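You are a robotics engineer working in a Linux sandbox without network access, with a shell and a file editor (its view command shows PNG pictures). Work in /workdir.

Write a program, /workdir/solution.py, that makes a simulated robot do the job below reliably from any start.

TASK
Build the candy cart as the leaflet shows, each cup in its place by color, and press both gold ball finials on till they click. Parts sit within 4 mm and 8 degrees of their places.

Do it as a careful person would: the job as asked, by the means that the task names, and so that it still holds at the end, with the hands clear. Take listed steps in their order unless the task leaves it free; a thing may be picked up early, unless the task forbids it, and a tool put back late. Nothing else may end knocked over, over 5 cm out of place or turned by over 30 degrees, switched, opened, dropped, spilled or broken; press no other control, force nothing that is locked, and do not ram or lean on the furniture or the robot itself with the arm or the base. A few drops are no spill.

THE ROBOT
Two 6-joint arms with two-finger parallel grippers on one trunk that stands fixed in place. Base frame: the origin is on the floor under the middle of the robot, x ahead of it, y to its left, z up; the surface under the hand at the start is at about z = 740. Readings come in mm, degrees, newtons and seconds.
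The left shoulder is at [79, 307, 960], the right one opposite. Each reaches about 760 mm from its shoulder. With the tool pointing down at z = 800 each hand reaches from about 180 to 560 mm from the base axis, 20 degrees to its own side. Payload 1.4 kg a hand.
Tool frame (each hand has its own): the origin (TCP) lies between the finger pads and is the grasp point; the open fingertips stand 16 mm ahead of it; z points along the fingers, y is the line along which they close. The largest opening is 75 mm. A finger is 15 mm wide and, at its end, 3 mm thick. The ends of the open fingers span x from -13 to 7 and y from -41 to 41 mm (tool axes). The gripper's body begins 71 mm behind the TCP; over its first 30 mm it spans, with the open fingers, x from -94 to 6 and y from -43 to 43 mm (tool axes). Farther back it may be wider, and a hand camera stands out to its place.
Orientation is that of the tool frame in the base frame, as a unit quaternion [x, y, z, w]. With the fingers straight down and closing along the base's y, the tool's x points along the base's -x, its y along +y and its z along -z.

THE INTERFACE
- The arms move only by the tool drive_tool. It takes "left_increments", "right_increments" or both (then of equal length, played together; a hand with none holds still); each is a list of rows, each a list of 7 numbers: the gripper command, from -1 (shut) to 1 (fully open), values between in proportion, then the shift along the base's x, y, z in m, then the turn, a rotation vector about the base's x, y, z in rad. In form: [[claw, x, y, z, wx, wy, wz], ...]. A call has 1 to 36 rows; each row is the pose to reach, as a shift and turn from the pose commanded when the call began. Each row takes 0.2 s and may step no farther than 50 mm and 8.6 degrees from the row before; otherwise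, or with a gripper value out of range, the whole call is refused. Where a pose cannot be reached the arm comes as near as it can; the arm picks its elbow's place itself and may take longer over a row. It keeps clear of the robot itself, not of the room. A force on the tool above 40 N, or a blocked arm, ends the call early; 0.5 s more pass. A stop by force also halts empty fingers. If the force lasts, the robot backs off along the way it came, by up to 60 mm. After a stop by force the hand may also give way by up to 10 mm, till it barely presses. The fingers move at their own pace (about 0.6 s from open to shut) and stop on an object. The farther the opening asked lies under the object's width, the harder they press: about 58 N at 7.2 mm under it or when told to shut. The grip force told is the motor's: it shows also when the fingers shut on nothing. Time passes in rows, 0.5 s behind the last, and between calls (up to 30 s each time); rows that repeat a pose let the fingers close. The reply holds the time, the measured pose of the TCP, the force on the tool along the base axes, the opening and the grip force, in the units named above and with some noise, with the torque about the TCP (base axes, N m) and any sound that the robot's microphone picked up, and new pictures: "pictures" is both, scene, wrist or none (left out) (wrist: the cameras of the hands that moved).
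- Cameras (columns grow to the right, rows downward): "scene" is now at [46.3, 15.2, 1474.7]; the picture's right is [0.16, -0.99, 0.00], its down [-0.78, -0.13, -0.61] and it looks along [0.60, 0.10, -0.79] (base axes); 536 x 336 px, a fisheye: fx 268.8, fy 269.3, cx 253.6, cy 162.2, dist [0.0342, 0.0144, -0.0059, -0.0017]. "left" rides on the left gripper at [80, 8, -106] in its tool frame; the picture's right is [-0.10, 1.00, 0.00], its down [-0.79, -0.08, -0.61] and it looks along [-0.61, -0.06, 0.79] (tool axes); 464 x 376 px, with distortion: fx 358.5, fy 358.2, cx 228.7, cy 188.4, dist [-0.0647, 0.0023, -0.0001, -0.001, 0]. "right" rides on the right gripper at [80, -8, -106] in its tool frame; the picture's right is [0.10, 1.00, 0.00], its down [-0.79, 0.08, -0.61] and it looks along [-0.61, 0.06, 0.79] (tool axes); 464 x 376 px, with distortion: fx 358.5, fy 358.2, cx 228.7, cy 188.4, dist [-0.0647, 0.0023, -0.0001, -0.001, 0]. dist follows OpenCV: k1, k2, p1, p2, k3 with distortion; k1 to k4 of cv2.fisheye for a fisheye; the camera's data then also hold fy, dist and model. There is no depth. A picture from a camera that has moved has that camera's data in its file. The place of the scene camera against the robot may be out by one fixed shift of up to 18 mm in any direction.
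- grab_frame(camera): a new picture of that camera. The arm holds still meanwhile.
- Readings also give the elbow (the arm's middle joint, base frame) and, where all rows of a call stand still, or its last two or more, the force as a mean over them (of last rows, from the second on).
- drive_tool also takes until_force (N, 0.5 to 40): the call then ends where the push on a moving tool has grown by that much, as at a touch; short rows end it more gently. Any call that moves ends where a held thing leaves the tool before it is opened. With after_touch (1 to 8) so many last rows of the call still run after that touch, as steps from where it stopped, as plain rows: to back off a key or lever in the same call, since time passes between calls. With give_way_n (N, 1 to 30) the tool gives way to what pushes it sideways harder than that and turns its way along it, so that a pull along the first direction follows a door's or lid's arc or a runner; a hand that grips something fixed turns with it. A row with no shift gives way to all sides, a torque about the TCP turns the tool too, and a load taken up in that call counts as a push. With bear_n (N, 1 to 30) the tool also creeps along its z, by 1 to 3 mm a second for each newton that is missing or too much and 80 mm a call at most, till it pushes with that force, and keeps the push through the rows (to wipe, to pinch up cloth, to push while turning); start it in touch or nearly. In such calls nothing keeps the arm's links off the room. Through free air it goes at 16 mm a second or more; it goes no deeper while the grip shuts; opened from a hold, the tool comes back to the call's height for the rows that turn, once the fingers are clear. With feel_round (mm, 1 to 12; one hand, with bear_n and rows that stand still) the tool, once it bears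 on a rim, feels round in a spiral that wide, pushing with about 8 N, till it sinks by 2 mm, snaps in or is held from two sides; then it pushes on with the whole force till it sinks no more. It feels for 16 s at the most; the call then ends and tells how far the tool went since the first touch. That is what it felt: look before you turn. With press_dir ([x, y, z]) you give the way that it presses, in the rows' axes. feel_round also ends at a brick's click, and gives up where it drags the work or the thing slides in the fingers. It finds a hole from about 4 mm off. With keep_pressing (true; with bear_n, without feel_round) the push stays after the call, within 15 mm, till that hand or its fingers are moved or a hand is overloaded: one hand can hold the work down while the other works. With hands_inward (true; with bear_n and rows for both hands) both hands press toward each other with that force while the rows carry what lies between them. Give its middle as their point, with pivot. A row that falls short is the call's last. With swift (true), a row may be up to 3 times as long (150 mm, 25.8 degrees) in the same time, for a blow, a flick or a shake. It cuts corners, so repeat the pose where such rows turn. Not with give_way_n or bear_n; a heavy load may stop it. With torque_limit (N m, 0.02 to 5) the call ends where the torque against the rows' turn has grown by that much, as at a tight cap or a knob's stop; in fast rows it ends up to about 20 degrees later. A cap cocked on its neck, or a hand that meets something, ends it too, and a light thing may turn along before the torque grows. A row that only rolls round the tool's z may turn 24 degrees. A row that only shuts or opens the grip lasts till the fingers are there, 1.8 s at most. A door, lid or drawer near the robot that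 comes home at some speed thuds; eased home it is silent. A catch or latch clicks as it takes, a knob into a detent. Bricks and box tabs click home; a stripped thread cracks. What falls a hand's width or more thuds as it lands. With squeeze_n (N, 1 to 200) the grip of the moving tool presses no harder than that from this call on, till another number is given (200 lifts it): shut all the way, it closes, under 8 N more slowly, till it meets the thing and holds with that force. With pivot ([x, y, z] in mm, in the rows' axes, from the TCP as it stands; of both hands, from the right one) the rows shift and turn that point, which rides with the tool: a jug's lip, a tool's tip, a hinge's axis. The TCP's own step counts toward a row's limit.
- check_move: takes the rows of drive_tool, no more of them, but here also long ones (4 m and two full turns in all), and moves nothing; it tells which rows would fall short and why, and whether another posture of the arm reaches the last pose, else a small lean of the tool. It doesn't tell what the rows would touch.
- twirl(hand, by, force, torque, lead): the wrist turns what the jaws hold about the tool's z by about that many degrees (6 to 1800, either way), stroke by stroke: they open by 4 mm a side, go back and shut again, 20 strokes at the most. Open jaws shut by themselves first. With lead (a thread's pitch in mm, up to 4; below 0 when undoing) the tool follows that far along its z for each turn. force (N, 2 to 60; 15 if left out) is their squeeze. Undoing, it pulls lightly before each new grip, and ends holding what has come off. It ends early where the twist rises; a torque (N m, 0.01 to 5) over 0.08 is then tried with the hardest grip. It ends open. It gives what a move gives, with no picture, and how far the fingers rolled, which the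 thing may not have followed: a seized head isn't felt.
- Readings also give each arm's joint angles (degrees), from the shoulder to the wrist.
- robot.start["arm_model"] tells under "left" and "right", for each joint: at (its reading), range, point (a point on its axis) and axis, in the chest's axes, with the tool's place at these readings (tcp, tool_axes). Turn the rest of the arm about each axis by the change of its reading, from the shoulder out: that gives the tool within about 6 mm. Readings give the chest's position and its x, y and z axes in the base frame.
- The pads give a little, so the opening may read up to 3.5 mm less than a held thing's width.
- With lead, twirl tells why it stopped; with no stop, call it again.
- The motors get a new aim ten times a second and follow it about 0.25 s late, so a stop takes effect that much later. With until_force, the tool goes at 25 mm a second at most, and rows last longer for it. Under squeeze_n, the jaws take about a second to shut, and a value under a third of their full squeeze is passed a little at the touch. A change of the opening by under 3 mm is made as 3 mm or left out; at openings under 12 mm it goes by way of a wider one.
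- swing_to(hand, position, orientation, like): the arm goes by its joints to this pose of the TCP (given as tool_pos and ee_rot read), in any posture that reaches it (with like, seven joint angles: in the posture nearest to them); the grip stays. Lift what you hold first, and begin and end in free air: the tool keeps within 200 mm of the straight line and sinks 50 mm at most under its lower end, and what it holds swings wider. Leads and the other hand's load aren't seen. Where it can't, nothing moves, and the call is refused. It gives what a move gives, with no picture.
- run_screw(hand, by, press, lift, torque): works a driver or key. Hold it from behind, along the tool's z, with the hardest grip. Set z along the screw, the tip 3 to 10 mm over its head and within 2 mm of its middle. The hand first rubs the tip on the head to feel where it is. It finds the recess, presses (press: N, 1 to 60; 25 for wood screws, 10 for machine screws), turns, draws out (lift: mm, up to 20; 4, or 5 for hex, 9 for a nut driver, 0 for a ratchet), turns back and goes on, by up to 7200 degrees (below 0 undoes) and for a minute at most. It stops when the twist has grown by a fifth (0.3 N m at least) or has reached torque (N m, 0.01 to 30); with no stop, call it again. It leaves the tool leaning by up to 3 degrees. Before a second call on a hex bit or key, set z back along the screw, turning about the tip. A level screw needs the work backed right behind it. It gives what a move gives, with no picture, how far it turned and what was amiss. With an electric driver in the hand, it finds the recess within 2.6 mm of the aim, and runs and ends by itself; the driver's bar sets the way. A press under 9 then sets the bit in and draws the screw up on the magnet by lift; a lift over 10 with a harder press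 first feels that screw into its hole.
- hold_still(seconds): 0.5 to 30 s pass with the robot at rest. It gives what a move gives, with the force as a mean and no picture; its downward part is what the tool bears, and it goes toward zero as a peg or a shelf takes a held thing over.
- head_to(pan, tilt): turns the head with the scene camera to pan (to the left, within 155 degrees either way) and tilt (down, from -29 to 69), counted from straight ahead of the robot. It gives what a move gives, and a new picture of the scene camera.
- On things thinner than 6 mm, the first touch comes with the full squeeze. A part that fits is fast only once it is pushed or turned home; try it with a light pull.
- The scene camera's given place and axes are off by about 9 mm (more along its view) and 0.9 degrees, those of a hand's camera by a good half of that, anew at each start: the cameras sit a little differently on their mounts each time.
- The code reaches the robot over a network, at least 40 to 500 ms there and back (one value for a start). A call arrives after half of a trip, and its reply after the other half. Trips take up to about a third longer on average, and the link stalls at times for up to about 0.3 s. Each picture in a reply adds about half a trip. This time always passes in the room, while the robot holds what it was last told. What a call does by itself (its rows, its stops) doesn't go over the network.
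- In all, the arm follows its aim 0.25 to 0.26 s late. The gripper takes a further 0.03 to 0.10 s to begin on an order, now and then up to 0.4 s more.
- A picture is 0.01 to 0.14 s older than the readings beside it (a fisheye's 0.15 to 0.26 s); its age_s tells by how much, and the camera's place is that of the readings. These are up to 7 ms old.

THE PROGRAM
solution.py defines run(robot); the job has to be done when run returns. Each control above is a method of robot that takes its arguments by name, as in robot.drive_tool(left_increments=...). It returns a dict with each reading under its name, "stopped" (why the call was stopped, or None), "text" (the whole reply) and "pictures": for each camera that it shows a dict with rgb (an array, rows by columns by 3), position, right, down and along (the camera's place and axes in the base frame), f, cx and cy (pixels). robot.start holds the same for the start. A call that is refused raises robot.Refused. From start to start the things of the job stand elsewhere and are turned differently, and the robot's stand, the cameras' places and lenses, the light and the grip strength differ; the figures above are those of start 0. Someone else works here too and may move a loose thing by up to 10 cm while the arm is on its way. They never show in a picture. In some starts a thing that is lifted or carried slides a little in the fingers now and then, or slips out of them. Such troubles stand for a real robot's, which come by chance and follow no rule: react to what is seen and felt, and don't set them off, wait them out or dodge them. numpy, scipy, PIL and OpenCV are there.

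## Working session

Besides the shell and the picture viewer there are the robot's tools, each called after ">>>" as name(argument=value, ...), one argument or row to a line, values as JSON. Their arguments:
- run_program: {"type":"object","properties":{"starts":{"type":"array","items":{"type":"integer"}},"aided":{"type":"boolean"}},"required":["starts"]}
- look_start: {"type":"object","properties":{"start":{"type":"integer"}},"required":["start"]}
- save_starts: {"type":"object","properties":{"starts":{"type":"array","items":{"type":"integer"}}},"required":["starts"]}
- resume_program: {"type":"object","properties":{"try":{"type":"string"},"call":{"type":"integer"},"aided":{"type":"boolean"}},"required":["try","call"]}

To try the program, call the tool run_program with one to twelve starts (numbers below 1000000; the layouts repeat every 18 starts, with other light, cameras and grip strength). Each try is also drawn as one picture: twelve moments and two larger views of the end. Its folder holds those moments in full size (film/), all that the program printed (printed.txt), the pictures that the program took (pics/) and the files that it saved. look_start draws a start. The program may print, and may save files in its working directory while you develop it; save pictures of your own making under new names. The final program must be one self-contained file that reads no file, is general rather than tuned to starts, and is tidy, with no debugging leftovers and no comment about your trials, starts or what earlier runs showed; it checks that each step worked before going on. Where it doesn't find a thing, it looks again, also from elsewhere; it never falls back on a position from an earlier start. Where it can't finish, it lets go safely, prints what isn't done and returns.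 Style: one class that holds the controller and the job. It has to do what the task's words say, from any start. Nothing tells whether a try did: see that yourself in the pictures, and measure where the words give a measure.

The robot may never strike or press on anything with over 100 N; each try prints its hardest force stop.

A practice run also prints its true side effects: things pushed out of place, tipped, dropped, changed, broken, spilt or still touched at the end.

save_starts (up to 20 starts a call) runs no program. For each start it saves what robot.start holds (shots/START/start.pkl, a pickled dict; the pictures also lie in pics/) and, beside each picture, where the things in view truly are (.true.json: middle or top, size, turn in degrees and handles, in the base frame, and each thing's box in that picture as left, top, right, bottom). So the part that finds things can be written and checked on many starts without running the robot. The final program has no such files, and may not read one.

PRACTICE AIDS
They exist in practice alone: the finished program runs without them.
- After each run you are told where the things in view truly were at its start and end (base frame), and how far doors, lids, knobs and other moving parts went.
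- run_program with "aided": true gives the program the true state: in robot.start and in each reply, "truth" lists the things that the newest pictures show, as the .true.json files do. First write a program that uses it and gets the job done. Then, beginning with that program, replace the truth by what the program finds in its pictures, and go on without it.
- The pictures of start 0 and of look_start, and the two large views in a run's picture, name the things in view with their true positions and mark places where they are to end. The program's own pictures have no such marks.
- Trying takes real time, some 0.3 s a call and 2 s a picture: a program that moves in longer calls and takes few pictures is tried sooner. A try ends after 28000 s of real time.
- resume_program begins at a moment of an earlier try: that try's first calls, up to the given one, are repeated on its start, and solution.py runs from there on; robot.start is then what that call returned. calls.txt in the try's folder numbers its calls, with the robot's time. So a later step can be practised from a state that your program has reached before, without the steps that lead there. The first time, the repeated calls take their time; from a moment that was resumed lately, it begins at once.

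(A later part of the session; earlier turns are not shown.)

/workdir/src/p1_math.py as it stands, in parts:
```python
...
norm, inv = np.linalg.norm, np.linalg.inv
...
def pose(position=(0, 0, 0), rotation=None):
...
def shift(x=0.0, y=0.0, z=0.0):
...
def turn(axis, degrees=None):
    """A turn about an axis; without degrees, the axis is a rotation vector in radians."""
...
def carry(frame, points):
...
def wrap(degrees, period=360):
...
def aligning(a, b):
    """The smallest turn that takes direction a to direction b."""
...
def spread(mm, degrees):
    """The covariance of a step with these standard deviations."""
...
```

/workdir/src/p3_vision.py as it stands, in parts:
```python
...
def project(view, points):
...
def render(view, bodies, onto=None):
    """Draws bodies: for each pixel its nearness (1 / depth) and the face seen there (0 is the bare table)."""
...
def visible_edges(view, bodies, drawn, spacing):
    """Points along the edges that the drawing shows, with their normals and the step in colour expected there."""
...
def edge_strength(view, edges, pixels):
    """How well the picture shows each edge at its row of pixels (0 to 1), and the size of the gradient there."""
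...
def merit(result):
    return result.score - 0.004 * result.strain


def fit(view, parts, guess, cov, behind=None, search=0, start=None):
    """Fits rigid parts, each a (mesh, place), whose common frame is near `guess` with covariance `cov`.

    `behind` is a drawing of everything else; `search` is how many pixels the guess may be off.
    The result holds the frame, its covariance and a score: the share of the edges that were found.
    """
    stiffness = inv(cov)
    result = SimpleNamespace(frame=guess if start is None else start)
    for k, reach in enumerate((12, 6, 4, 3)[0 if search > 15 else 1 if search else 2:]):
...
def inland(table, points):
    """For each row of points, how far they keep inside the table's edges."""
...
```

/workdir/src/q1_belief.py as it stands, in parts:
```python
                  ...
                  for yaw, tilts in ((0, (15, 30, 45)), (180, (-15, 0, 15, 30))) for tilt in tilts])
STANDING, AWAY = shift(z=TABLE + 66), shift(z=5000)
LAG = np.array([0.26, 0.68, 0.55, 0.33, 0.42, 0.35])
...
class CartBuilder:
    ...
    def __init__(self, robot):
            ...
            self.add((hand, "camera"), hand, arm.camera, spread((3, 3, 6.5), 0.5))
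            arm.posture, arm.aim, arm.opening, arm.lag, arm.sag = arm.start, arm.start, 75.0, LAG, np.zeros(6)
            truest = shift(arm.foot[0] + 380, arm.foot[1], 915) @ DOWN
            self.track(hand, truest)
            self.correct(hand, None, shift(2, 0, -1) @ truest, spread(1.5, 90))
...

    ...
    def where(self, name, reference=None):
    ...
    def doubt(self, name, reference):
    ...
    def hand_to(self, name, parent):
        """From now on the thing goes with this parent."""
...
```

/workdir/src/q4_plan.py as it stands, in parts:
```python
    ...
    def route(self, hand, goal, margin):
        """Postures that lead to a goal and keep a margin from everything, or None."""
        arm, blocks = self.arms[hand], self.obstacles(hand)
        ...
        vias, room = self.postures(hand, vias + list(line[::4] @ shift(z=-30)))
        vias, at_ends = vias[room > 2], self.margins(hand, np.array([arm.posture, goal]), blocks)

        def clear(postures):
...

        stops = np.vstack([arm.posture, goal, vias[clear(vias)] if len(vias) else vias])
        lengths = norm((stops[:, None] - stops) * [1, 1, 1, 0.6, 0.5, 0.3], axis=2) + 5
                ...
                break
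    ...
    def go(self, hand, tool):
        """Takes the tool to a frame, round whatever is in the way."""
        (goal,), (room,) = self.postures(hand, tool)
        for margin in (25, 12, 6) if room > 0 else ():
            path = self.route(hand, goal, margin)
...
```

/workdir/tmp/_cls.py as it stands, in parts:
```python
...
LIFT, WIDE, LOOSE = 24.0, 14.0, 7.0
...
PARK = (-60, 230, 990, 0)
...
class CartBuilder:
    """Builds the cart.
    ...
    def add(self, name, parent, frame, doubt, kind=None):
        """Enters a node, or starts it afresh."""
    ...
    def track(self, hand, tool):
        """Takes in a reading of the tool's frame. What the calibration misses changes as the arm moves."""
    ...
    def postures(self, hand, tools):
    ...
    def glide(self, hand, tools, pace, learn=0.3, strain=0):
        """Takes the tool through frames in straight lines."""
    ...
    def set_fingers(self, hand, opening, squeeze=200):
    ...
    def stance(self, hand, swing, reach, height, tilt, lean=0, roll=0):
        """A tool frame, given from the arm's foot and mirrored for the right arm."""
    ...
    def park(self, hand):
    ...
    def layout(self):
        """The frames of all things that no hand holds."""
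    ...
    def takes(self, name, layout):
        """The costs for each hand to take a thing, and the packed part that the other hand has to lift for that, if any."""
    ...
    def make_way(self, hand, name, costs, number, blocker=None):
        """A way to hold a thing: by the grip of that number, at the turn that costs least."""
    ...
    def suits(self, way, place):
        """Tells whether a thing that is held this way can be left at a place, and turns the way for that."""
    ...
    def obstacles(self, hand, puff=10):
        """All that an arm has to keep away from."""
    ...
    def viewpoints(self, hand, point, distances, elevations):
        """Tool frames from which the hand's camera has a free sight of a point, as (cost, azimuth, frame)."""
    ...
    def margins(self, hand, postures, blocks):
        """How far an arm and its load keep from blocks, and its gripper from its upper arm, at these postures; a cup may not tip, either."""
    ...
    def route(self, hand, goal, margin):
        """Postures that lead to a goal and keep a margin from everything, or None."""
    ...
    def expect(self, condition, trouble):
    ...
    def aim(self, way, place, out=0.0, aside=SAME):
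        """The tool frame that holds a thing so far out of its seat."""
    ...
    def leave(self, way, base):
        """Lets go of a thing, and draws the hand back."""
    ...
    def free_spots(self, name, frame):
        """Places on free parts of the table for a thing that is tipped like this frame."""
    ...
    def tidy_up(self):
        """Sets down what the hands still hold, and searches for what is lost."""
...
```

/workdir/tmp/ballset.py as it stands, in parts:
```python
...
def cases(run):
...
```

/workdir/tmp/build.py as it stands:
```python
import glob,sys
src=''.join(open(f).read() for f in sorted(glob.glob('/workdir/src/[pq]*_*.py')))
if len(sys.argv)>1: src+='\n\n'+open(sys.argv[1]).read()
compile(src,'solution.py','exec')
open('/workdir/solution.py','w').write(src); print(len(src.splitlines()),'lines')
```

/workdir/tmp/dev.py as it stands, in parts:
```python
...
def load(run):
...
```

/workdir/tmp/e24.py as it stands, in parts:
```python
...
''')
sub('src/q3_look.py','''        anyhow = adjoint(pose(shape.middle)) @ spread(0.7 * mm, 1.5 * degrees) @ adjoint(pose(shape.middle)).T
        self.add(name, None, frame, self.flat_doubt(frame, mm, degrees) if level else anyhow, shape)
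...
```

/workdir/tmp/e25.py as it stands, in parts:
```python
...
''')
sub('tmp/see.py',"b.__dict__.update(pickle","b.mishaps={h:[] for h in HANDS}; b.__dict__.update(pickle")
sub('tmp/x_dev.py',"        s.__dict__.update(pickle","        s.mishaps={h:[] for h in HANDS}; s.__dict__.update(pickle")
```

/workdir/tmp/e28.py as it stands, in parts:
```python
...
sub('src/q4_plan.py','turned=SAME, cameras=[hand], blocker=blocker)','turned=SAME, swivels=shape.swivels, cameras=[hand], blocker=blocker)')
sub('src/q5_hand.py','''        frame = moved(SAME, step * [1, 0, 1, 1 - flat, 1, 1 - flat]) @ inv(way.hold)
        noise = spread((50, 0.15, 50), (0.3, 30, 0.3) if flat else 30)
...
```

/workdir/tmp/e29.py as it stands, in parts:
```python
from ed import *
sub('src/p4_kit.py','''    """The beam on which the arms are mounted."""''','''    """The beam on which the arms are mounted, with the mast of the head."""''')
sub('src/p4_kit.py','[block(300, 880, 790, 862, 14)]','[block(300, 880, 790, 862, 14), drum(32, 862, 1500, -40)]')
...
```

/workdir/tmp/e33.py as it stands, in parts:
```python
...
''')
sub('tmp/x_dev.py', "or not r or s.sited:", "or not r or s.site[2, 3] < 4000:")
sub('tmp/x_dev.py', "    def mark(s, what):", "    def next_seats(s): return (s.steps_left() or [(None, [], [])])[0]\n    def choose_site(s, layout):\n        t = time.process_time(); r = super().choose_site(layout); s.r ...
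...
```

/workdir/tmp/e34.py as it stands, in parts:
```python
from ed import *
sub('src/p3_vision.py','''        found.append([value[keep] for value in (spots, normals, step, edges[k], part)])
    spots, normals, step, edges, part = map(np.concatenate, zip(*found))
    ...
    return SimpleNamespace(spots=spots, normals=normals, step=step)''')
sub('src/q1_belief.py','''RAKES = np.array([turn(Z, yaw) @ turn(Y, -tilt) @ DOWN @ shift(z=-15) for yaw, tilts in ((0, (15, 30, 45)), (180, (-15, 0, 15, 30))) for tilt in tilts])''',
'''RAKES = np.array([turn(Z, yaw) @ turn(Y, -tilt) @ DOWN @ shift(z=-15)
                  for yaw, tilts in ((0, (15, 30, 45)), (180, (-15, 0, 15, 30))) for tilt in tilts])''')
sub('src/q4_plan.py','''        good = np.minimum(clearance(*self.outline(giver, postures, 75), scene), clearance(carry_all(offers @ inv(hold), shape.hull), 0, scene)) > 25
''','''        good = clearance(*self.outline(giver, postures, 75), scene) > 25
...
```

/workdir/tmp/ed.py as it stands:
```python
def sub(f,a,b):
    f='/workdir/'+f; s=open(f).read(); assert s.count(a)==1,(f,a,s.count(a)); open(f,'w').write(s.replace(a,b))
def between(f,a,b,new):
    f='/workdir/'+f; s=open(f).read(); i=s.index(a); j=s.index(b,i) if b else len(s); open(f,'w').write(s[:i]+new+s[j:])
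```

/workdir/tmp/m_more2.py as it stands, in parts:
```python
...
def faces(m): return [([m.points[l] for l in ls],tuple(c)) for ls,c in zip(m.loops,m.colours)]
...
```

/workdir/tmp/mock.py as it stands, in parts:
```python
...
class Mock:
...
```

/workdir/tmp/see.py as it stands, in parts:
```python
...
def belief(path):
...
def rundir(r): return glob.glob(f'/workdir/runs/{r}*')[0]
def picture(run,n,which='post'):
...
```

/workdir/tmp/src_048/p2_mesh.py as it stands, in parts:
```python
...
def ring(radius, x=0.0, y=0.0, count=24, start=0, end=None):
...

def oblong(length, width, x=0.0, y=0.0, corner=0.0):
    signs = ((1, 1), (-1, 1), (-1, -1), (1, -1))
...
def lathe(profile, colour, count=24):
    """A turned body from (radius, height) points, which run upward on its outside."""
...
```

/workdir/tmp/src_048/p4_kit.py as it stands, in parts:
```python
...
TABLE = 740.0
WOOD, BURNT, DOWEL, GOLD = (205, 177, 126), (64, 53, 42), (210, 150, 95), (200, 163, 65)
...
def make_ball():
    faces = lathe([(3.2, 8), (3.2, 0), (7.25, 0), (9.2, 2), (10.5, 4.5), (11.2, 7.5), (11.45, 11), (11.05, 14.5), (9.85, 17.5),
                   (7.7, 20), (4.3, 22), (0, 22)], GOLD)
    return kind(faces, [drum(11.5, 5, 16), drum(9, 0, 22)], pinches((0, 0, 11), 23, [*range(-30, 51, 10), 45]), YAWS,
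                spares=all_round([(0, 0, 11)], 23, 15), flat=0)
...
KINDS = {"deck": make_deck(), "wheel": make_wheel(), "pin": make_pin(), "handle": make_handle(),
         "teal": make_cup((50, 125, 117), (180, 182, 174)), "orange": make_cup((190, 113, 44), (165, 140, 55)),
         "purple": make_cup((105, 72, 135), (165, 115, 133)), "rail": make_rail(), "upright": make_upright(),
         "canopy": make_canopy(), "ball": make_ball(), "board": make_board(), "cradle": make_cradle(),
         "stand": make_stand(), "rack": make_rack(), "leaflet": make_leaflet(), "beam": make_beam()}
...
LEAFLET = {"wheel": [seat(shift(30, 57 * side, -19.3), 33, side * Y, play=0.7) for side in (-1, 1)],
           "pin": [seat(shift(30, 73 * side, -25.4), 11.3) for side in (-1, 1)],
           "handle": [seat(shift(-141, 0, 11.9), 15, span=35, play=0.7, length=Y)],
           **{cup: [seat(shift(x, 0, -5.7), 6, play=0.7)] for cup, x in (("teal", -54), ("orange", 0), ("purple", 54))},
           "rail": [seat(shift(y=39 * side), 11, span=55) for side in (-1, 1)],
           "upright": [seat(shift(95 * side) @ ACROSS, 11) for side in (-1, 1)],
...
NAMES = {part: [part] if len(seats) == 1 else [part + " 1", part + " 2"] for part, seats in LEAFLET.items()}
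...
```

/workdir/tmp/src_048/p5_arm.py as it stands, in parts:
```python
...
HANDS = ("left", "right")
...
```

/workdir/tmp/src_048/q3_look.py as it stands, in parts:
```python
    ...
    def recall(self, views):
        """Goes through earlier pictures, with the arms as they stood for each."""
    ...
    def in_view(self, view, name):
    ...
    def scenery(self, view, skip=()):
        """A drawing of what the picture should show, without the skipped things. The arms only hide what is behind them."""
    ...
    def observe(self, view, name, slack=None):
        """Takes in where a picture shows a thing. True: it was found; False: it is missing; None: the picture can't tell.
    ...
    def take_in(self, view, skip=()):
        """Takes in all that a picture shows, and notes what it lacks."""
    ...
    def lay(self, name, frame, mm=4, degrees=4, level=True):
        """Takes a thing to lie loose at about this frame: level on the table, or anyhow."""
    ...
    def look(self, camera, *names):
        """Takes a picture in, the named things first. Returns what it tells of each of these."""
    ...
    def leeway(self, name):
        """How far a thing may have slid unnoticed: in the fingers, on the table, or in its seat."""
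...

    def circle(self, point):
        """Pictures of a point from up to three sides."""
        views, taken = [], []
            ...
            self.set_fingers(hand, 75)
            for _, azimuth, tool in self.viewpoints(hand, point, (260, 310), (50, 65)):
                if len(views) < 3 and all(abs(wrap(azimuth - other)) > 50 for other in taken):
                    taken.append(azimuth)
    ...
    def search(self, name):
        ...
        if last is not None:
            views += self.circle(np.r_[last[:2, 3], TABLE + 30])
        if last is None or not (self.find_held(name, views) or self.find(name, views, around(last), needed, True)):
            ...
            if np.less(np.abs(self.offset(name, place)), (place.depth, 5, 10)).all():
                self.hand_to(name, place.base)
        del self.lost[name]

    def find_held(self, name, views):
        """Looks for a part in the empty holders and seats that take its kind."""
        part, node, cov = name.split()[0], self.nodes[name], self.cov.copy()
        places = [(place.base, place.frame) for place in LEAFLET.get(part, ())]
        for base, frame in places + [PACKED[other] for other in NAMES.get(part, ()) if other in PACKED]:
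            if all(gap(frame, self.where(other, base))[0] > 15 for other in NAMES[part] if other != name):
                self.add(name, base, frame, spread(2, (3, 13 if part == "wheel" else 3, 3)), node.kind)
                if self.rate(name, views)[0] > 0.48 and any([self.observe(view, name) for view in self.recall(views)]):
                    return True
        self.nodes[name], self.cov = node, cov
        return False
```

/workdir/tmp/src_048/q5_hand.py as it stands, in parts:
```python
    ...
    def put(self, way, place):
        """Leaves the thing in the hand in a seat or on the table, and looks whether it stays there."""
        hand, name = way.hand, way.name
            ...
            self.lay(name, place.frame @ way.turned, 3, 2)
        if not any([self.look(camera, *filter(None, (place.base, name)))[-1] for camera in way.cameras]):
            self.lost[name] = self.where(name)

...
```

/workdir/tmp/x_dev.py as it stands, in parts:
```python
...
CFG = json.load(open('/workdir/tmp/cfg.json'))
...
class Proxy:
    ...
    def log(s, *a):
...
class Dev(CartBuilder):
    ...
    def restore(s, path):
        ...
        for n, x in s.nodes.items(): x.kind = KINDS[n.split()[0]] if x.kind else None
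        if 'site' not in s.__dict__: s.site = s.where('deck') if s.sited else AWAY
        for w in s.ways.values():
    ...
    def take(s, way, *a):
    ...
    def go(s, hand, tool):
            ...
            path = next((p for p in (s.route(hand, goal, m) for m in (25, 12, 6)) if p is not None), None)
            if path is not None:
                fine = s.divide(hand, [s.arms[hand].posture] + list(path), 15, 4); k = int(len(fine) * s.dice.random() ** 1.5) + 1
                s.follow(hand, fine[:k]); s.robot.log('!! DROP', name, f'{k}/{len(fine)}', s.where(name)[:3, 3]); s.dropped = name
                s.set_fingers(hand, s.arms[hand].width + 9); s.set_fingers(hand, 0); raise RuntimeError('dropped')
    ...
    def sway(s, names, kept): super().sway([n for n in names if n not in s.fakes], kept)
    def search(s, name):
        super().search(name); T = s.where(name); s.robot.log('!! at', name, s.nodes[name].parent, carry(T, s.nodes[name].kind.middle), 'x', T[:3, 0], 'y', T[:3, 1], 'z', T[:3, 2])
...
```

```bash
cd /workdir/tmp; cp -r ../src src_049; cat > e35.py <<'EOF'
from ed import *
sub('src/p2_mesh.py','''def oblong(''','''def directions(count):
    """Directions spread evenly over the sphere, from straight up to straight down."""
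    heights = np.linspace(1, -1, count)
    return np.c_[np.sqrt(1 - heights ** 2)[:, None] * ring(1, count=count, end=137.5 * (count - 1)), heights]


def oblong(''')
sub('src/p3_vision.py','''    return result


# ---------------------------------------------------------------- searching''','''    return result


def edge_count(view, body, behind):
    """How many of a body's edge points a picture shows, at the best shift of a few pixels; those that it lacks count against it."""
    edges = visible_edges(view, [body], render(view, [body], behind), 2.0)
    pixels = project(view, edges.spots)[:, None] + list(itertools.product(range(-3, 4), repeat=2))
    return (edge_strength(view, edges, pixels)[0] - 0.33).sum(0).max() if len(pixels) else 0.0


# ---------------------------------------------------------------- searching''')
sub('src/p4_kit.py','''    faces = lathe([(3.2, 8), (3.2, 0), (7.25, 0), (9.2, 2), (10.5, 4.5), (11.2, 7.5), (11.45, 11), (11.05, 14.5), (9.85, 17.5),
                   (7.7, 20), (4.3, 22), (0, 22)], GOLD)
''','''    faces = lathe([(3.2, 0), (7.25, 0), (9.2, 2), (10.5, 4.5), (11.2, 7.5), (11.45, 11), (11.05, 14.5), (9.85, 17.5),
                   (7.7, 20), (4.3, 22), (0, 22)], GOLD) + lathe([(0, 8), (3.2, 8), (3.2, 0)], BURNT)
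''')
sub('src/q1_belief.py','''STANDING, AWAY =''','''ROLLS = np.array([aligning(Z, axis) @ pose(-KINDS["ball"].middle) for axis in directions(400)])
STANDING, AWAY =''')
sub('src/q3_look.py','''    def circle(self, point):
        """Pictures of a point from up to three sides."""''','''    def circle(self, point, distances, elevations, apart):
        """Pictures of a point from up to three sides that lie so many degrees apart."""''')
sub('src/q3_look.py','self.viewpoints(hand, point, (260, 310), (50, 65)):','self.viewpoints(hand, point, distances, elevations):')
sub('src/q3_look.py','abs(wrap(azimuth - other)) > 50 for','abs(wrap(azimuth - other)) > apart for')
sub('src/q3_look.py','self.circle(np.r_[last[:2, 3], TABLE + 30])','self.circle(np.r_[last[:2, 3], TABLE + 30], (260, 310), (50, 65), 50)')
sub('src/q3_look.py','''                self.hand_to(name, place.base)
        del self.lost[name]
''','''                self.hand_to(name, place.base)
        if name in NAMES["ball"] and not self.nodes[name].parent:
            self.find_hole(name, views)
        del self.lost[name]

    def find_hole(self, name, views):
        """Finds which way the hole of a loose ball faces. Its outline tells little, so it is looked at closely and every way is tried.
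        Unless the pictures speak against it, the ball stands on its flat face."""
        shape, scores = KINDS["ball"], np.r_[3.0, np.zeros(len(ROLLS) - 1)]
        views = views + self.circle(carry(self.where(name), shape.middle) + 15 * Z, (180, 210, 240), (20, 30, 40), 70)
        for view in self.recall(views):
            if self.in_view(view, name) and self.observe(view, name, self.leeway(name)):
                frames, behind = inv(self.where(view.camera)) @ pose(carry(self.where(name), shape.middle)) @ ROLLS, self.scenery(view, [name])
                scores += [edge_count(view, (shape.mesh, frame), behind) for frame in frames]
        best = pose(carry(self.where(name), shape.middle)) @ ROLLS[scores.argmax()]
        if best[:3, 2] @ self.where(name)[:3, 2] < 0.99:
            self.lay(name, best, level=False)
            for view in self.recall(views):
                self.observe(view, name)
''')
sub('src/q5_hand.py','''        """Leaves the thing in the hand in a seat or on the table, and looks whether it stays there."""''','''        """Leaves the thing in the hand in a seat or on the table, and looks whether it stays there. A ball may roll, so it is searched for."""''')
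sub('src/q5_hand.py','''        if not any([self.look(camera, *filter(None, (place.base, name)))[-1] for camera in way.cameras]):
''','''        seen = [self.look(camera, *filter(None, (place.base, name)))[-1] for camera in way.cameras]
        if not any(seen) or name in NAMES["ball"] and not place.base:
''')
EOF
python3 e35.py; cat > tb3.py <<'EOF'
from ballset import *
for run in sys.argv[1:]:
  for c in cases(run):
    d=rundir(run); b=belief(f'{d}/found{c.rep}.pkl'); V={}
    for n in c.high[-4:]+c.low:
        _,v=picture(run,n); V[n]=v
    b.circle=lambda *a:[b.take_in(v,[c.name]) for v in b.recall([V[n] for n in c.low[:3]])]
    z0=b.where(c.name)[2,2]; t=time.time(); b.find_hole(c.name,[V[n] for n in c.high[-4:]]); T=b.where(c.name)
    print(run,c.rep,'true',c.tilt,'was',round(np.degrees(np.arccos(min(z0,1)))),'now',round(np.degrees(np.arccos(min(T[2,2],1))),1),T[:3,2],carry(T,KINDS['ball'].middle),np.degrees(np.sqrt(np.diag(b.doubt(c.name,None))[3:5])),f'{time.time()-t:.0f}s')
EOF
OMP_NUM_THREADS=1 python3 tb3.py 050
```

```text
050 0 true 180 was 0 now 174.7 [ 0.09  0.01 -1.  ] [ 443.06 -133.22  750.79] [0.9  0.91] 9s
050 1 true 147 was 37 now 144.3 [ 0.02  0.58 -0.81] [ 353.51 -335.52  752.3 ] [0.9  1.01] 9s
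050 2 true 89 was 54 now 91.0 [ 0.71  0.71 -0.02] [ 559.83 -286.38  750.62] [1.13 1.11] 7s
050 3 true 101 was 20 now 103.4 [-0.07 -0.97 -0.23] [ 438.81 -230.48  751.85] [1.2  1.26] 9s
050 4 true 89 was 78 now 89.5 [-0.37  0.93  0.01] [ 371.61 -348.6   751.1 ] [1.69 1.76] 7s
050 5 true 0 was 0 now 0.0 [-0.  0.  1.] [ 566.99 -319.69  750.98] [0.05 0.05] 6s
050 6 true 147 was 57 now 144.0 [ 0.57 -0.16 -0.81] [ 481.81 -308.25  751.53] [0.86 0.88] 8s
050 7 true 180 was 0 now 174.0 [ 0.1   0.02 -0.99] [428.93 -92.31 750.09] [0.92 0.97] 9s
```

```bash
cd /workdir/tmp; cat > trap.py <<'EOF'
from dev import *
from mock import Mock
st=pickle.load(open('/workdir/shots/17/start.pkl','rb')); m=Mock(globals(),st); m.log=lambda *a:None
b=CartBuilder(m); nodes,b.cov,b.table=pickle.load(open('w17.pkl','rb')); b.nodes=nodes
for n,x in b.nodes.items(): x.kind=KINDS[n.split()[0]] if x.kind else None
b.lay('deck',shift(367,-6,806)@turn(Z,166))
for part,seats in LEAFLET.items():
    for name,p in zip(NAMES[part],seats):
        if name not in ('board',): b.add(name,p.base,p.frame,spread(.1,.1),KINDS[part])
b.lay('ball 1',shift(360,-199,740))
def at(h,f):
    j=json.load(open(f'/workdir/runs/049_start125/pics/{f}.json')); cam=pose(j['position'],Rotation.from_matrix(np.array([j[k] for k in ('right','down','along')]).T).as_matrix())
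    b.track(h,cam@inv(b.arms[h].camera)); return b.arms[h].posture
b.track('right',b.stance('right',*PARK))
for h in HANDS: b.arms[h].opening=b.arms[h].width=30
q0=at('left','2692_left'); q1=at('left','2702_left'); print(q0,q1,b.where('left')[:3,3])
(goal,),_=b.postures('left',b.stance('left',*PARK))
print('margin',b.margins('left',np.array([q0,q1]),b.obstacles('left')))
for mg in (25,12,6):
    t=time.time(); print(mg,b.route('left',goal,mg),f'{time.time()-t:.1f}s')
print('back',b.route('left',q0,6))
EOF
OMP_NUM_THREADS=1 python3 trap.py
```

```text
[38.35 27.13 81.44 32.77 84.88  0.32] [ 62.14  50.49  82.11   9.77 100.33  21.02] [ 345.86 -184.95  783.27]
margin [11.38 12.89]
25 None 2.3s
12 None 2.4s
6 [[ 62.38  26.14  82.36  33.93 100.49  21.23]
 [-62.69   1.27  99.97  77.02  88.18   2.8 ]] 1.6s
back [[56.28 23.87 85.62 14.59 97.15 15.49]
 [38.35 27.13 81.44 32.77 84.88  0.32]]
```

```bash
cd /workdir/tmp; cat > e36.py <<'EOF'
from ed import *
sub('src/q1_belief.py','''arm.start, arm.start, 75.0, LAG, np.zeros(6)
''','''arm.start, arm.start, 75.0, LAG, np.zeros(6)
            arm.trail = arm.start[None]
''')
sub('src/q4_plan.py','''        """Postures that lead to a goal and keep a margin from everything, or None."""''','''        """Postures that lead to a goal and keep a margin from everything, or None. If need be, they lead back the way the arm came."""''')
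sub('src/q4_plan.py','''        vias, at_ends = vias[room > 2], self.margins(''','''        vias, at_ends = np.vstack([vias[room > 2], arm.trail]), self.margins(''')
sub('src/q4_plan.py','''vias[clear(vias)] if len(vias) else vias])''','''vias[clear(vias)]])''')
sub('src/q4_plan.py','''        (goal,), (room,) = self.postures(hand, tool)
''','''        arm, ((goal,), (room,)) = self.arms[hand], self.postures(hand, tool)
''')
sub('src/q4_plan.py','''            if path is not None:
                self.expect(not''','''            if path is not None:
                arm.trail = np.vstack([arm.trail, arm.posture, path])[-12:]
                self.expect(not''')
sub('tmp/x_dev.py',"        if 'site' not in s.__dict__:","        for a in s.arms.values(): a.trail = getattr(a, 'trail', a.start[None])\n        if 'site' not in s.__dict__:")
sub('tmp/see.py',"    return b\ndef rundir","    for a in b.arms.values(): a.trail = getattr(a, 'trail', a.start[None])\n    return b\ndef rundir")
EOF
python3 e36.py; cat >> trap.py <<'EOF'
b.arms['left'].trail=np.vstack([q0,[56.28,23.87,85.62,14.59,97.15,15.49]])
for mg in (25,12,6):
    t=time.time(); print(mg,b.route('left',goal,mg),f'{time.time()-t:.1f}s')
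EOF
OMP_NUM_THREADS=1 python3 trap.py | tail -12
```

```text
margin [11.38 12.89]
25 None 2.3s
12 None 2.4s
6 [[ 62.38  26.14  82.36  33.93 100.49  21.23]
 [-62.69   1.27  99.97  77.02  88.18   2.8 ]] 1.6s
back [[56.28 23.87 85.62 14.59 97.15 15.49]
 [38.35 27.13 81.44 32.77 84.88  0.32]]
25 None 2.3s
12 [[ 56.28  23.87  85.62  14.59  97.15  15.49]
 [-62.69   1.27  99.97  77.02  88.18   2.8 ]] 0.9s
6 [[ 56.28  23.87  85.62  14.59  97.15  15.49]
 [-62.69   1.27  99.97  77.02  88.18   2.8 ]] 1.0s
```

```bash
cd /workdir/tmp; cat > ex_ball2.py <<'EOF'
rng=np.random.default_rng(CFG.get('seed',0))
for name in NAMES['ball']:
    b.troubles=1; b.tidy_up(); shape=b.nodes[name].kind=KINDS['ball'].awkward
    costs,_=b.takes(name,b.layout())
    way=min((b.make_way(h,name,costs[h],k) for h in HANDS for k in range(len(shape.grips))),key=lambda w:w.cost+rng.random())
    b.take(way); hand=way.hand; spot=None
    for _ in range(6):
        spot=spot or next((s for s in b.free_spots(name,turn(X,rng.uniform(45,150)))[:60] if inland(b.table,s.frame[None,:3,3])>110 and b.suits(way,s)),None)
    b.go(hand,b.aim(way,spot,LIFT)); b.glide(hand,b.aim(way,spot,rng.choice([0,3,12,24])),4); b.set_fingers(hand,36)
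    b.lost[name]=b.where(name); b.leave(way,None); b.park(hand); b.lay(name,AWAY)
EOF
python3 - <<'EOF'
from ed import *
sub('tmp/x_dev.py',"    def search(s, name):","""    def circle(s, *a):
        r = super().circle(*a); s.robot.log('  circle', len(r), [(t['centre'], t['tilt']) for t in s.robot.last.get('truth', []) if 'finial' in t['name']]); return r
    def search(s, name):""")
EOF
python3 build.py x_dev.py; cfg(){ echo "{\"try\":\"$1\",\"call\":$2,\"exec\":\"exec(open('/workdir/tmp/ex_ball2.py').read(),{**globals(),'b':b})\",\"seed\":$3}" > cfg.json; }; cfg 048_start118 477 2; cat cfg.json
```

```text
2425 lines
{"try":"048_start118","call":477,"exec":"exec(open('/workdir/tmp/ex_ball2.py').read(),{**globals(),'b':b})","seed":2}
```

>>> resume_program(
  try="048_start118",
  call=477,
  aided=true,
)

```text
start 118: the program ran to its end; ended at 878 s after 17 calls; force stops 0; side effects: cart finial is still touched; picture: runs/051_start118/film.png
truly, at the start (base frame, mm): plywood cart deck middle [518.0, 128.0, 784.0], turned -178.0 degrees; pink cart wheel middle [345.0, 407.0, 791.0], turned -90.0 degrees; gold axle pin middle [316.0, 0.0, 754.0], turned 72.0 degrees; white scalloped rail middle [405.0, 355.0, 765.0], turned -90.0 degrees; white cart upright middle [530.0, 400.0, 817.0], turned -90.0 degrees; pink cart wheel middle [345.0, 303.0, 791.0], turned -90.0 degrees; white scalloped rail middle [465.0, 355.0, 765.0], turned -90.0 degrees; white cart upright middle [530.0, 310.0, 817.0], turned -90.0 degrees; teal candy cup middle [410.0, -222.0, 757.0], turned -99.0 degrees; orange candy cup middle [540.0, -411.0, 757.0], turned -89.0 degrees; purple candy cup middle [413.0, -112.0, 757.0], turned -115.0 degrees;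 striped canopy middle [621.0, -252.0, 759.0], turned 11.0 degrees; candy chalkboard middle [335.0, -187.0, 784.0], turned -90.0 degrees; cart handle middle [325.0, 120.0, 761.0], turned 0.0 degrees; gold ball finial middle [426.0, -327.0, 751.0], turned -119.0 degrees; gold ball finial middle [434.0, -397.0, 751.0], turned 176.0 degrees
truly, at the end (base frame, mm): plywood cart deck middle [464.0, 74.0, 784.0], turned -152.0 degrees; pink cart wheel middle [390.0, 99.0, 786.0], turned -152.0 degrees; gold axle pin middle [383.0, 113.0, 794.0], turned 55.0 degrees; white scalloped rail middle [425.0, 97.0, 812.0], turned -152.0 degrees; white cart upright middle [527.0, 108.0, 864.0], turned -62.0 degrees; pink cart wheel middle [445.0, -1.0, 786.0], turned -151.0 degrees; white scalloped rail middle [463.0, 29.0, 812.0], turned -152.0 degrees; white cart upright middle [360.0, 18.0, 864.0], turned -61.0 degrees; teal candy cup middle [491.0, 90.0, 817.0], turned -127.0 degrees; orange candy cup middle [443.0, 63.0, 817.0], turned -35.0 degrees; purple candy cup middle [397.0, 39.0, 817.0], turned -136.0 degrees; striped canopy middle [445.0, 63.0, 920.0], turned 28.0 degrees; candy chalkboard middle [335.0, -187.0, 784.0], turned -90.0 degrees; cart handle middle [567.0, 130.0, 818.0], turned 28.0 degrees; gold ball finial middle [426.0, -327.0, 751.0], turned -119.0 degrees; gold ball finial middle [439.0, -400.0, 780.0], turned 176.0 degrees
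```

```bash
cd /workdir/runs/051*; grep "!!\|circle\|take\|\*\*\|press\|held" dbg.txt | cut -c1-170 | head -70
```

```text
[477]  take ball 1 right #5 w23 cost 1.2 tilt 20 at [ 431.4 -397.7  758.5]
[494]   held 21.8 [-0.3  0.  -0.8  0.1  0.5 -0.5]
[494] !! Traceback (most recent call last):
    if b.resumed and CFG.get('exec'): exec(CFG['exec'], {**globals(), 'b': b})
[494] ** real 44 cpu 22
```

```bash
cd /workdir/tmp; tail -12 ../runs/051*/dbg.txt | cut -c1-200; sed -i 's/for _ in range(6):/for k in range(30):/; s/rng.uniform(45,150)/rng.uniform(50-k,150-3*k)/; s/>110 and/>110-2*k and/' ex_ball2.py; cat ex_ball2.py | sed -n 7,9p
```

```text
  File "solution.py", line 2421, in run
    if b.resumed and CFG.get('exec'): exec(CFG['exec'], {**globals(), 'b': b})
                                      ~~~~^^^^^^^^^^^^^^^^^^^^^^^^^^^^^^^^^^^^
  File "<string>", line 1, in <module>
  File "<string>", line 9, in <module>
  File "solution.py", line 1899, in aim
    return self.where(place.base) @ pose(out * place.way) @ place.frame @ aside @ way.turned @ self.where(way.hand, way.name)
                      ^^^^^^^^^^
AttributeError: 'NoneType' object has no attribute 'base'

[494] == end t=878
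[494] ** real 44 cpu 22
    for k in range(30):
        spot=spot or next((s for s in b.free_spots(name,turn(X,rng.uniform(50-k,150-3*k)))[:60] if inland(b.table,s.frame[None,:3,3])>110-2*k and b.suits(way,s)),None)
    b.go(hand,b.aim(way,spot,LIFT)); b.glide(hand,b.aim(way,spot,rng.choice([0,3,12,24])),4); b.set_fingers(hand,36)
```

>>> resume_program(
  try="048_start118",
  call=477,
  aided=true,
)

```text
start 118: the program ran to its end; ended at 1656 s after 320 calls; force stops 0; side effects: none; picture: runs/052_start118/film.png
truly, at the start (base frame, mm): plywood cart deck middle [518.0, 128.0, 784.0], turned -178.0 degrees; pink cart wheel middle [345.0, 407.0, 791.0], turned -90.0 degrees; gold axle pin middle [316.0, 0.0, 754.0], turned 72.0 degrees; white scalloped rail middle [405.0, 355.0, 765.0], turned -90.0 degrees; white cart upright middle [530.0, 400.0, 817.0], turned -90.0 degrees; pink cart wheel middle [345.0, 303.0, 791.0], turned -90.0 degrees; white scalloped rail middle [465.0, 355.0, 765.0], turned -90.0 degrees; white cart upright middle [530.0, 310.0, 817.0], turned -90.0 degrees; teal candy cup middle [410.0, -222.0, 757.0], turned -99.0 degrees; orange candy cup middle [540.0, -411.0, 757.0], turned -89.0 degrees; purple candy cup middle [413.0, -112.0, 757.0], turned -115.0 degrees; striped canopy middle [621.0, -252.0, 759.0], turned 11.0 degrees; candy chalkboard middle [335.0, -187.0, 784.0], turned -90.0 degrees; cart handle middle [325.0, 120.0, 761.0], turned 0.0 degrees; gold ball finial middle [426.0, -327.0, 751.0], turned -119.0 degrees; gold ball finial middle [434.0, -397.0, 751.0], turned 176.0 degrees
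truly, at the end (base frame, mm): plywood cart deck middle [464.0, 74.0, 784.0], turned -152.0 degrees; pink cart wheel middle [390.0, 99.0, 786.0], turned -152.0 degrees; gold axle pin middle [383.0, 113.0, 794.0], turned 55.0 degrees; white scalloped rail middle [425.0, 97.0, 812.0], turned -152.0 degrees; white cart upright middle [527.0, 109.0, 864.0], turned -61.0 degrees; pink cart wheel middle [445.0, -1.0, 786.0], turned -151.0 degrees; white scalloped rail middle [463.0, 29.0, 812.0], turned -152.0 degrees; white cart upright middle [360.0, 18.0, 864.0], turned -62.0 degrees; teal candy cup middle [491.0, 90.0, 817.0], turned -127.0 degrees; orange candy cup middle [443.0, 63.0, 817.0], turned -35.0 degrees; purple candy cup middle [397.0, 39.0, 817.0], turned -136.0 degrees; striped canopy middle [444.0, 63.0, 920.0], turned 29.0 degrees; candy chalkboard middle [443.0, 63.0, 965.0], turned -151.0 degrees; cart handle middle [567.0, 130.0, 818.0], turned 28.0 degrees; gold ball finial middle [527.0, 109.0, 935.0], turned -13.0 degrees; gold ball finial middle [360.0, 18.0, 935.0], turned 129.0 degrees
The cart is built.
```

```bash
cd /workdir/runs/052*; grep "!!\|circle\|take\|\*\*\|press\|held" dbg.txt | cut -c1-170 | head -70
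```

```text
[477]  take ball 1 right #5 w23 cost 1.2 tilt 20 at [ 431.4 -397.7  758.5]
[493]   held 21.8 [ 0.4  0.   0.2  0.5  1.  -1.7]
[514]   circle 3 [([426.0, -327.0, 751.0], 0), ([554.0, -283.0, 751.0], 89)]
[514] !! find ball 1 4 True [   0.    0. 5000.] -> [ 556.2 -284.3  740. ] [-0. -0.  1.]
[522]   circle 2 [([426.0, -327.0, 751.0], 0), ([554.0, -283.0, 751.0], 89)]
[522] !! at ball 1 None [ 555.9 -284.   750.4] x [0.6 0.5 0.6] y [ 0.4  0.4 -0.8] z [-0.7  0.7  0. ]
[522]  take ball 2 right #4 w23 cost 1.1 tilt 10 at [ 425.7 -327.   758.9]
[533]   held 21.8 [ 1.3 -0.   0.9  0.3  0.3 -0. ]
[554]   circle 3 [([433.0, -176.0, 752.0], 147)]
[554] !! find ball 2 4 True [   0.    0. 5000.] -> [ 433.5 -180.   742.2] [0.  0.4 0.9]
[562]   circle 2 [([433.0, -176.0, 752.0], 147)]
[562] !! at ball 2 None [ 433.4 -176.2  751.2] x [ 0.9  0.5 -0.1] y [ 0.5 -0.7  0.6] z [ 0.2 -0.5 -0.8]
[562]  take ball 1 right #17 w23 cost 9.6 tilt 14 at [ 553.6 -283.4  758.5]
[574]   held 21.6 [ 0.2  0.  -0.6  0.  -0.1  0.4]
[581] ** put ball 1 r None x0 [-0.3 -3.3 -0.   0.3]
[595]   circle 3 [([433.0, -176.0, 752.0], 147), ([462.0, -294.0, 752.0], 89)]
[603]   circle 2 [([433.0, -176.0, 752.0], 147), ([462.0, -294.0, 752.0], 89)]
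[603] !! at ball 1 None [ 463.2 -294.   751.4] x [ 1.  -0.2  0.2] y [-0.2  0.1  1. ] z [-0.2 -1.   0. ]
[603]  take ball 1 right #8 w23 cost 4.4 tilt 39 at [ 462.4 -299.   757.6]
[620]   held 21.6 [-0.  -0.   2.8  1.7 -0.3  1. ]
[651] !! None {'heard': 'snap'} []
[652]   press True F12 soft 0.0 [-0.7  0.6  2.1  0.3] -> [-0.5  1.9 -1.2  0.4]
[656] ** put ball 1 r canopy x2 [-0.5  0.1 -0.1  0.8]
[656]  take ball 2 right #30 w23 cost 9.8 tilt 25 at [ 434.1 -179.1  758.7]
[668]   held 21.8 [ 1.2  0.  -0.1 -0.1  5.1 -0.1]
[675] ** put ball 2 r None x0 [3.1 4.1 0.  0.8]
[689]   circle 3 [([405.0, -264.0, 752.0], 101), ([360.0, 18.0, 935.0], 0)]
[689] !! find ball 2 4 True [ 399.6 -275.7  749. ] -> [ 411.8 -257.9  748.5] [-0.6 -0.7  0.3]
[699]   circle 3 [([405.0, -264.0, 752.0], 101), ([360.0, 18.0, 935.0], 0)]
[699] !! at ball 2 None [ 405.2 -265.6  752.1] x [ 0.6 -0.6 -0.5] y [-0.6  0.1 -0.8] z [ 0.5  0.8 -0.2]
[699]  take ball 2 right #28 w23 cost 15.9 tilt 15 at [ 406.7 -264.3  759.8]
[711]   held 21.8 [ 0.6  0.  -0.5 -0.2  1.5  0.2]
[724] !! None {'heard': 'snap'} []
[725]   press True F12 soft 4.0 [0.3 0.2 3.3 0.5] -> [-0.3 -0.  -0.3  0.8]
[729] ** put ball 2 r canopy x1 [ 0.2 -0.4 -0.1  0.4]
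[743]   circle 2 [([527.0, 109.0, 935.0], 0)]
[743] !! at ball 2 canopy [529.7 107.7 934.1] x [ 0.7  0.7 -0. ] y [-0.7  0.7  0. ] z [0. 0. 1.]
[743]  take board right #8 w4 cost 1.5 tilt 40 at [ 335.  -192.1  794.3]
[755]   held 3.6 [ 0.7 -0.  -0.6  0.1 -0.4 -0. ]
[785] ** put board r canopy x2 [ 0.1 -0.1 -0.9  0.6]
[797] ** real 1117 cpu 283
```

```bash
cd /workdir/tmp; cat > cfg.sh <<'EOF'
echo "{\"try\":\"$1\",\"call\":$2,\"exec\":\"exec(open('/workdir/tmp/$4').read(),{**globals(),'b':b})\",\"seed\":$3}" > /workdir/tmp/cfg.json
EOF
sh cfg.sh 048_start121 528 3 ex_ball2.py
```

```text
(no output)
```

>>> resume_program(
  try="048_start121",
  call=528,
  aided=true,
)

```text
start 121: the program ran to its end; ended at 2020 s after 296 calls; force stops 0; side effects: none; picture: runs/053_start121/film.png
truly, at the start (base frame, mm): plywood cart deck middle [455.0, 129.0, 784.0], turned -2.0 degrees; pink cart wheel middle [295.0, 407.0, 791.0], turned -90.0 degrees; gold axle pin middle [249.0, -288.0, 754.0], turned 105.0 degrees; white scalloped rail middle [355.0, 355.0, 765.0], turned -90.0 degrees; white cart upright middle [480.0, 400.0, 817.0], turned -90.0 degrees; pink cart wheel middle [295.0, 303.0, 791.0], turned -90.0 degrees; gold axle pin middle [538.0, -7.0, 754.0], turned 117.0 degrees; white scalloped rail middle [415.0, 355.0, 765.0], turned -90.0 degrees; white cart upright middle [480.0, 310.0, 817.0], turned -90.0 degrees; teal candy cup middle [348.0, -242.0, 757.0], turned 60.0 degrees; orange candy cup middle [310.0, -327.0, 757.0], turned 157.0 degrees; purple candy cup middle [469.0, -29.0, 757.0], turned 77.0 degrees; striped canopy middle [518.0, -316.0, 759.0], turned 85.0 degrees; candy chalkboard middle [285.0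, -187.0, 784.0], turned -90.0 degrees; cart handle middle [275.0, 120.0, 761.0], turned 0.0 degrees; gold ball finial middle [346.0, -159.0, 751.0], turned -98.0 degrees
truly, at the end (base frame, mm): plywood cart deck middle [449.0, 128.0, 784.0], turned -165.0 degrees; pink cart wheel middle [412.0, 59.0, 786.0], turned -165.0 degrees; white scalloped rail middle [416.0, 160.0, 812.0], turned -165.0 degrees; white cart upright middle [335.0, 98.0, 864.0], turned 105.0 degrees; pink cart wheel middle [383.0, 170.0, 786.0], turned 15.0 degrees; gold axle pin middle [379.0, 185.0, 794.0], turned 43.0 degrees; white scalloped rail middle [436.0, 84.0, 812.0], turned -165.0 degrees; white cart upright middle [518.0, 147.0, 864.0], turned -75.0 degrees; teal candy cup middle [479.0, 135.0, 817.0], turned 31.0 degrees; orange candy cup middle [427.0, 121.0, 817.0], turned 140.0 degrees; purple candy cup middle [374.0, 109.0, 817.0], turned 96.0 degrees; striped canopy middle [426.0, 122.0, 920.0], turned -165.0 degrees; candy chalkboard middle [426.0, 122.0, 965.0], turned 15.0 degrees; cart handle middle [563.0, 158.0, 818.0], turned 15.0 degrees; gold ball finial middle [335.0, 98.0, 935.0], turned 22.0 degrees; gold ball finial middle [518.0, 147.0, 935.0], turned 27.0 degrees
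The cart is built.
```

```bash
cd /workdir/runs/053*; grep "!!\|circle\|take\|\*\*\|press" dbg.txt | grep -v "find ball" | cut -c1-150 | head -60; sh /workdir/tmp/cfg.sh 048_start122 538 4 ex_ball2.py
```

```text
[528]  take ball 1 right #5 w23 cost 1.4 tilt 20 at [ 264.1 -253.   758.5]
[560]   circle 3 [([346.0, -159.0, 751.0], 0), ([451.0, -189.0, 752.0], 95)]
[570]   circle 3 [([346.0, -159.0, 751.0], 0), ([451.0, -189.0, 752.0], 95)]
[570] !! at ball 1 None [ 453.3 -188.6  751.5] x [ 0.6  0.6 -0.6] y [0.5 0.3 0.8] z [ 0.6 -0.8 -0.1]
[570]  take ball 2 right #5 w23 cost 1.2 tilt 20 at [ 347.7 -161.9  758.4]
[603]   circle 3 [([395.0, -155.0, 751.0], 180), ([451.0, -189.0, 752.0], 95)]
[613]   circle 3 [([395.0, -155.0, 751.0], 180), ([451.0, -189.0, 752.0], 95)]
[613] !! at ball 2 None [ 397.2 -155.6  750.8] x [-1.  -0.2 -0.1] y [-0.2  1.  -0. ] z [ 0.1 -0.  -1. ]
[613]  take ball 1 right #28 w23 cost 17.2 tilt 8 at [ 453.9 -189.4  759.5]
[653] !! None {'heard': 'snap'} []
[654]   press True F12 soft 5.3 [-0.4 -0.   6.8  0.8] -> [ 0.3  1.5 -0.5  0.6]
[658] ** put ball 1 r canopy x2 [-0.2  0.7 -0.3  0.3]
[672]   circle 2 [([395.0, -155.0, 751.0], 180)]
[672] !! at ball 1 canopy [521.  145.7 934.3] x [-1.  -0.3 -0. ] y [ 0.3 -1.  -0. ] z [-0. -0.  1.]
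[672]  take ball 2 right #32 w23 cost 10.5 tilt 25 at [ 399.4 -158.1  758.3]
[692] ** put ball 2 r None x0 [-3.6 -2.5 -0.   0.1]
[706]   circle 3 [([367.0, -160.0, 752.0], 89)]
[716]   circle 3 [([367.0, -160.0, 752.0], 89), ([518.0, 147.0, 935.0], 0)]
[716] !! at ball 2 None [ 368.6 -160.3  751.5] x [ 0.7 -0.4 -0.6] y [-0.5  0.3 -0.8] z [ 0.5  0.9 -0. ]
[716]  take ball 2 left #26 w23 cost 10.7 tilt 31 at [ 371.1 -156.9  758.4]
[745] !! None {'heard': 'snap'} []
[746]   press True F18 soft 0.0 [-0.1  0.3  1.3  0.3] -> [1.1 2.3 0.4 1. ]
[750] ** put ball 2 l canopy x1 [0.2 0.2 0.  0.2]
[750]  take board left #7 w4 cost 1.4 tilt 30 at [ 287.2 -182.8  795.2]
[812] ** put board l canopy x3 [ 0.4  0.2 -0.3  0.2]
[824] ** real 1046 cpu 203
```

>>> resume_program(
  try="048_start122",
  call=538,
  aided=true,
)

```text
start 122: the program ran to its end; ended at 1507 s after 233 calls; force stops 0; side effects: none; picture: runs/054_start122/film.png
truly, at the start (base frame, mm): plywood cart deck middle [459.0, -8.0, 784.0], turned -28.0 degrees; pink cart wheel middle [295.0, 307.0, 791.0], turned -90.0 degrees; gold axle pin middle [261.0, -67.0, 754.0], turned -44.0 degrees; white scalloped rail middle [355.0, 255.0, 765.0], turned -90.0 degrees; white cart upright middle [480.0, 300.0, 817.0], turned -90.0 degrees; pink cart wheel middle [295.0, 203.0, 791.0], turned -90.0 degrees; gold axle pin middle [324.0, -198.0, 746.0], turned 92.0 degrees; white scalloped rail middle [415.0, 255.0, 765.0], turned -90.0 degrees; white cart upright middle [480.0, 210.0, 817.0], turned -90.0 degrees; teal candy cup middle [448.0, -279.0, 757.0], turned -89.0 degrees; orange candy cup middle [379.0, -482.0, 757.0], turned -7.0 degrees; purple candy cup middle [430.0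, -192.0, 757.0], turned 21.0 degrees; striped canopy middle [573.0, -428.0, 759.0], turned 157.0 degrees; candy chalkboard middle [285.0, -287.0, 784.0], turned -90.0 degrees; cart handle middle [275.0, 20.0, 761.0], turned 0.0 degrees; gold ball finial middle [319.0, -293.0, 751.0], turned 147.0 degrees
truly, at the end (base frame, mm): plywood cart deck middle [377.0, -23.0, 784.0], turned -76.0 degrees; pink cart wheel middle [446.0, -61.0, 786.0], turned -76.0 degrees; white scalloped rail middle [345.0, -54.0, 812.0], turned -76.0 degrees; white cart upright middle [361.0, 46.0, 864.0], turned 14.0 degrees; pink cart wheel middle [335.0, -88.0, 786.0], turned -76.0 degrees; gold axle pin middle [320.0, -92.0, 794.0], turned 119.0 degrees; white scalloped rail middle [421.0, -36.0, 812.0], turned -76.0 degrees; white cart upright middle [406.0, -137.0, 864.0], turned -166.0 degrees; teal candy cup middle [371.0, 8.0, 817.0], turned -43.0 degrees; orange candy cup middle [383.0, -45.0, 817.0], turned 113.0 degrees; purple candy cup middle [395.0, -97.0, 817.0], turned 171.0 degrees; striped canopy middle [384.0, -45.0, 921.0], turned -76.0 degrees; candy chalkboard middle [384.0, -46.0, 965.0], turned -77.0 degrees; cart handle middle [350.0, 91.0, 818.0], turned 104.0 degrees; gold ball finial middle [406.0, -137.0, 935.0], turned 67.0 degrees; gold ball finial middle [361.0, 46.0, 935.0], turned 27.0 degrees
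The cart is built.
```

```bash
cd /workdir/runs/054*; grep "!!\|circle\|take\|\*\*\|press" dbg.txt | grep -v "find ball" | cut -c1-150 | head -60
```

```text
[538]  take ball 1 right #2 w23 cost 1.8 tilt 10 at [ 320.5 -292.7  758.8]
[573]   circle 3 [([366.0, -345.0, 752.0], 89), ([329.0, -401.0, 751.0], 0)]
[581]   circle 2 [([366.0, -345.0, 752.0], 89), ([329.0, -401.0, 751.0], 0)]
[581] !! at ball 1 None [ 367.6 -345.3  751.5] x [ 0.5 -0.5  0.7] y [-0.4  0.6  0.7] z [-0.7 -0.7  0.1]
[581]  take ball 2 right #3 w23 cost 1.1 tilt 0 at [ 329.2 -401.2  759. ]
[614]   circle 3 [([366.0, -345.0, 752.0], 89), ([387.0, -306.0, 751.0], 180)]
[622]   circle 2 [([366.0, -345.0, 752.0], 89), ([387.0, -306.0, 751.0], 180)]
[622] !! at ball 2 None [ 388.3 -305.4  750.8] x [-1.  -0.2 -0.1] y [-0.2  1.  -0. ] z [ 0.1 -0.  -1. ]
[622]  take ball 2 right #12 w23 cost 5.6 tilt 35 at [ 384.4 -303.   757.3]
[635]  take ball 2 left #4 w23 cost 4.5 tilt 89 at [ 499.9 -142.5  990. ]
[666] !! None {'heard': 'snap'} []
[667]   press True F18 soft 0.0 [-0.4 -1.1  1.5  0.2] -> [-0.2 -2.8 -0.8  0.4]
[671] ** put ball 2 l canopy x1 [ 0.5 -0.  -0.3  1.5]
[671]  take ball 1 right #8 w23 cost 4.4 tilt 39 at [ 363.3 -348.5  757.7]
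[719] !! None {'heard': 'snap'} []
[720]   press True F21 soft 0.2 [-0.3 -0.4  1.4  0.4] -> [-1.9  0.6 -0.8  0.7]
[724] ** put ball 1 r canopy x2 [-0.2  0.3 -0.1  0.8]
[724]  take board left #9 w4 cost 1.8 tilt 50 at [ 286.  -280.5  793.3]
[760] ** put board l canopy x1 [-0.3  0.4  0.3  0.6]
[771] ** real 955 cpu 254
```

```bash
cd /workdir/tmp; cp -r ../src src_055; echo '{"drop":{"wheel":0.25,"pin":0.35,"handle":0.3,"teal":0.12,"orange":0.12,"purple":0.12,"rail":0.3,"upright":0.3,"canopy":0.1,"ball":0.6,"board":0.3}}' > cfg.json; python3 build.py x_dev.py; cat rep.py | head -20
```

```text
2425 lines
import sys,glob,re
for d in sorted(glob.glob(f'/workdir/runs/{sys.argv[1]}*')):
    if len(sys.argv)>2 and d.split('start')[-1] not in sys.argv[2:]: continue
    try: L=open(d+'/dbg.txt').read().splitlines()
    except: continue
    out=[]; seen={}
    for l in L:
        if '** put' in l:
            m=re.search(r'put (\w+) ?\d? (\w) (\w+) x(\d+) \[(.*)\]',l); v=[float(x) for x in m[5].split()]
            out.append(f"{m[1][:3]}{'' if m[3] in('deck','canopy') else '>'+m[3][:2]}{m[4] if m[4] not in '01' else ''}"+(f"({' '.join(m[5].split())})" if (max(map(abs,v[:3]))>2 or v[3]>4) and m[3]!='None' else ''))
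        elif '!!' in l:
            l=re.sub(r'\s+',' ',l).replace('!! ','').replace('; the commanded pose is now the measured one','').replace(' {} []','')
            if ('click' in l or 'snap' in l) and 'None' in l: out.append('click'); continue
            key=re.sub(r'\d+','',l); seen[key]=seen.get(key,0)+1
            if seen[key]<=2: out.append('\n   '+l[:170]+'\n  ')
        elif '** real' in l: out.append(l.split('**')[1])
    print(d.split('/')[-1],re.sub(r'\n\s+\n','\n',' '.join(out)))
```

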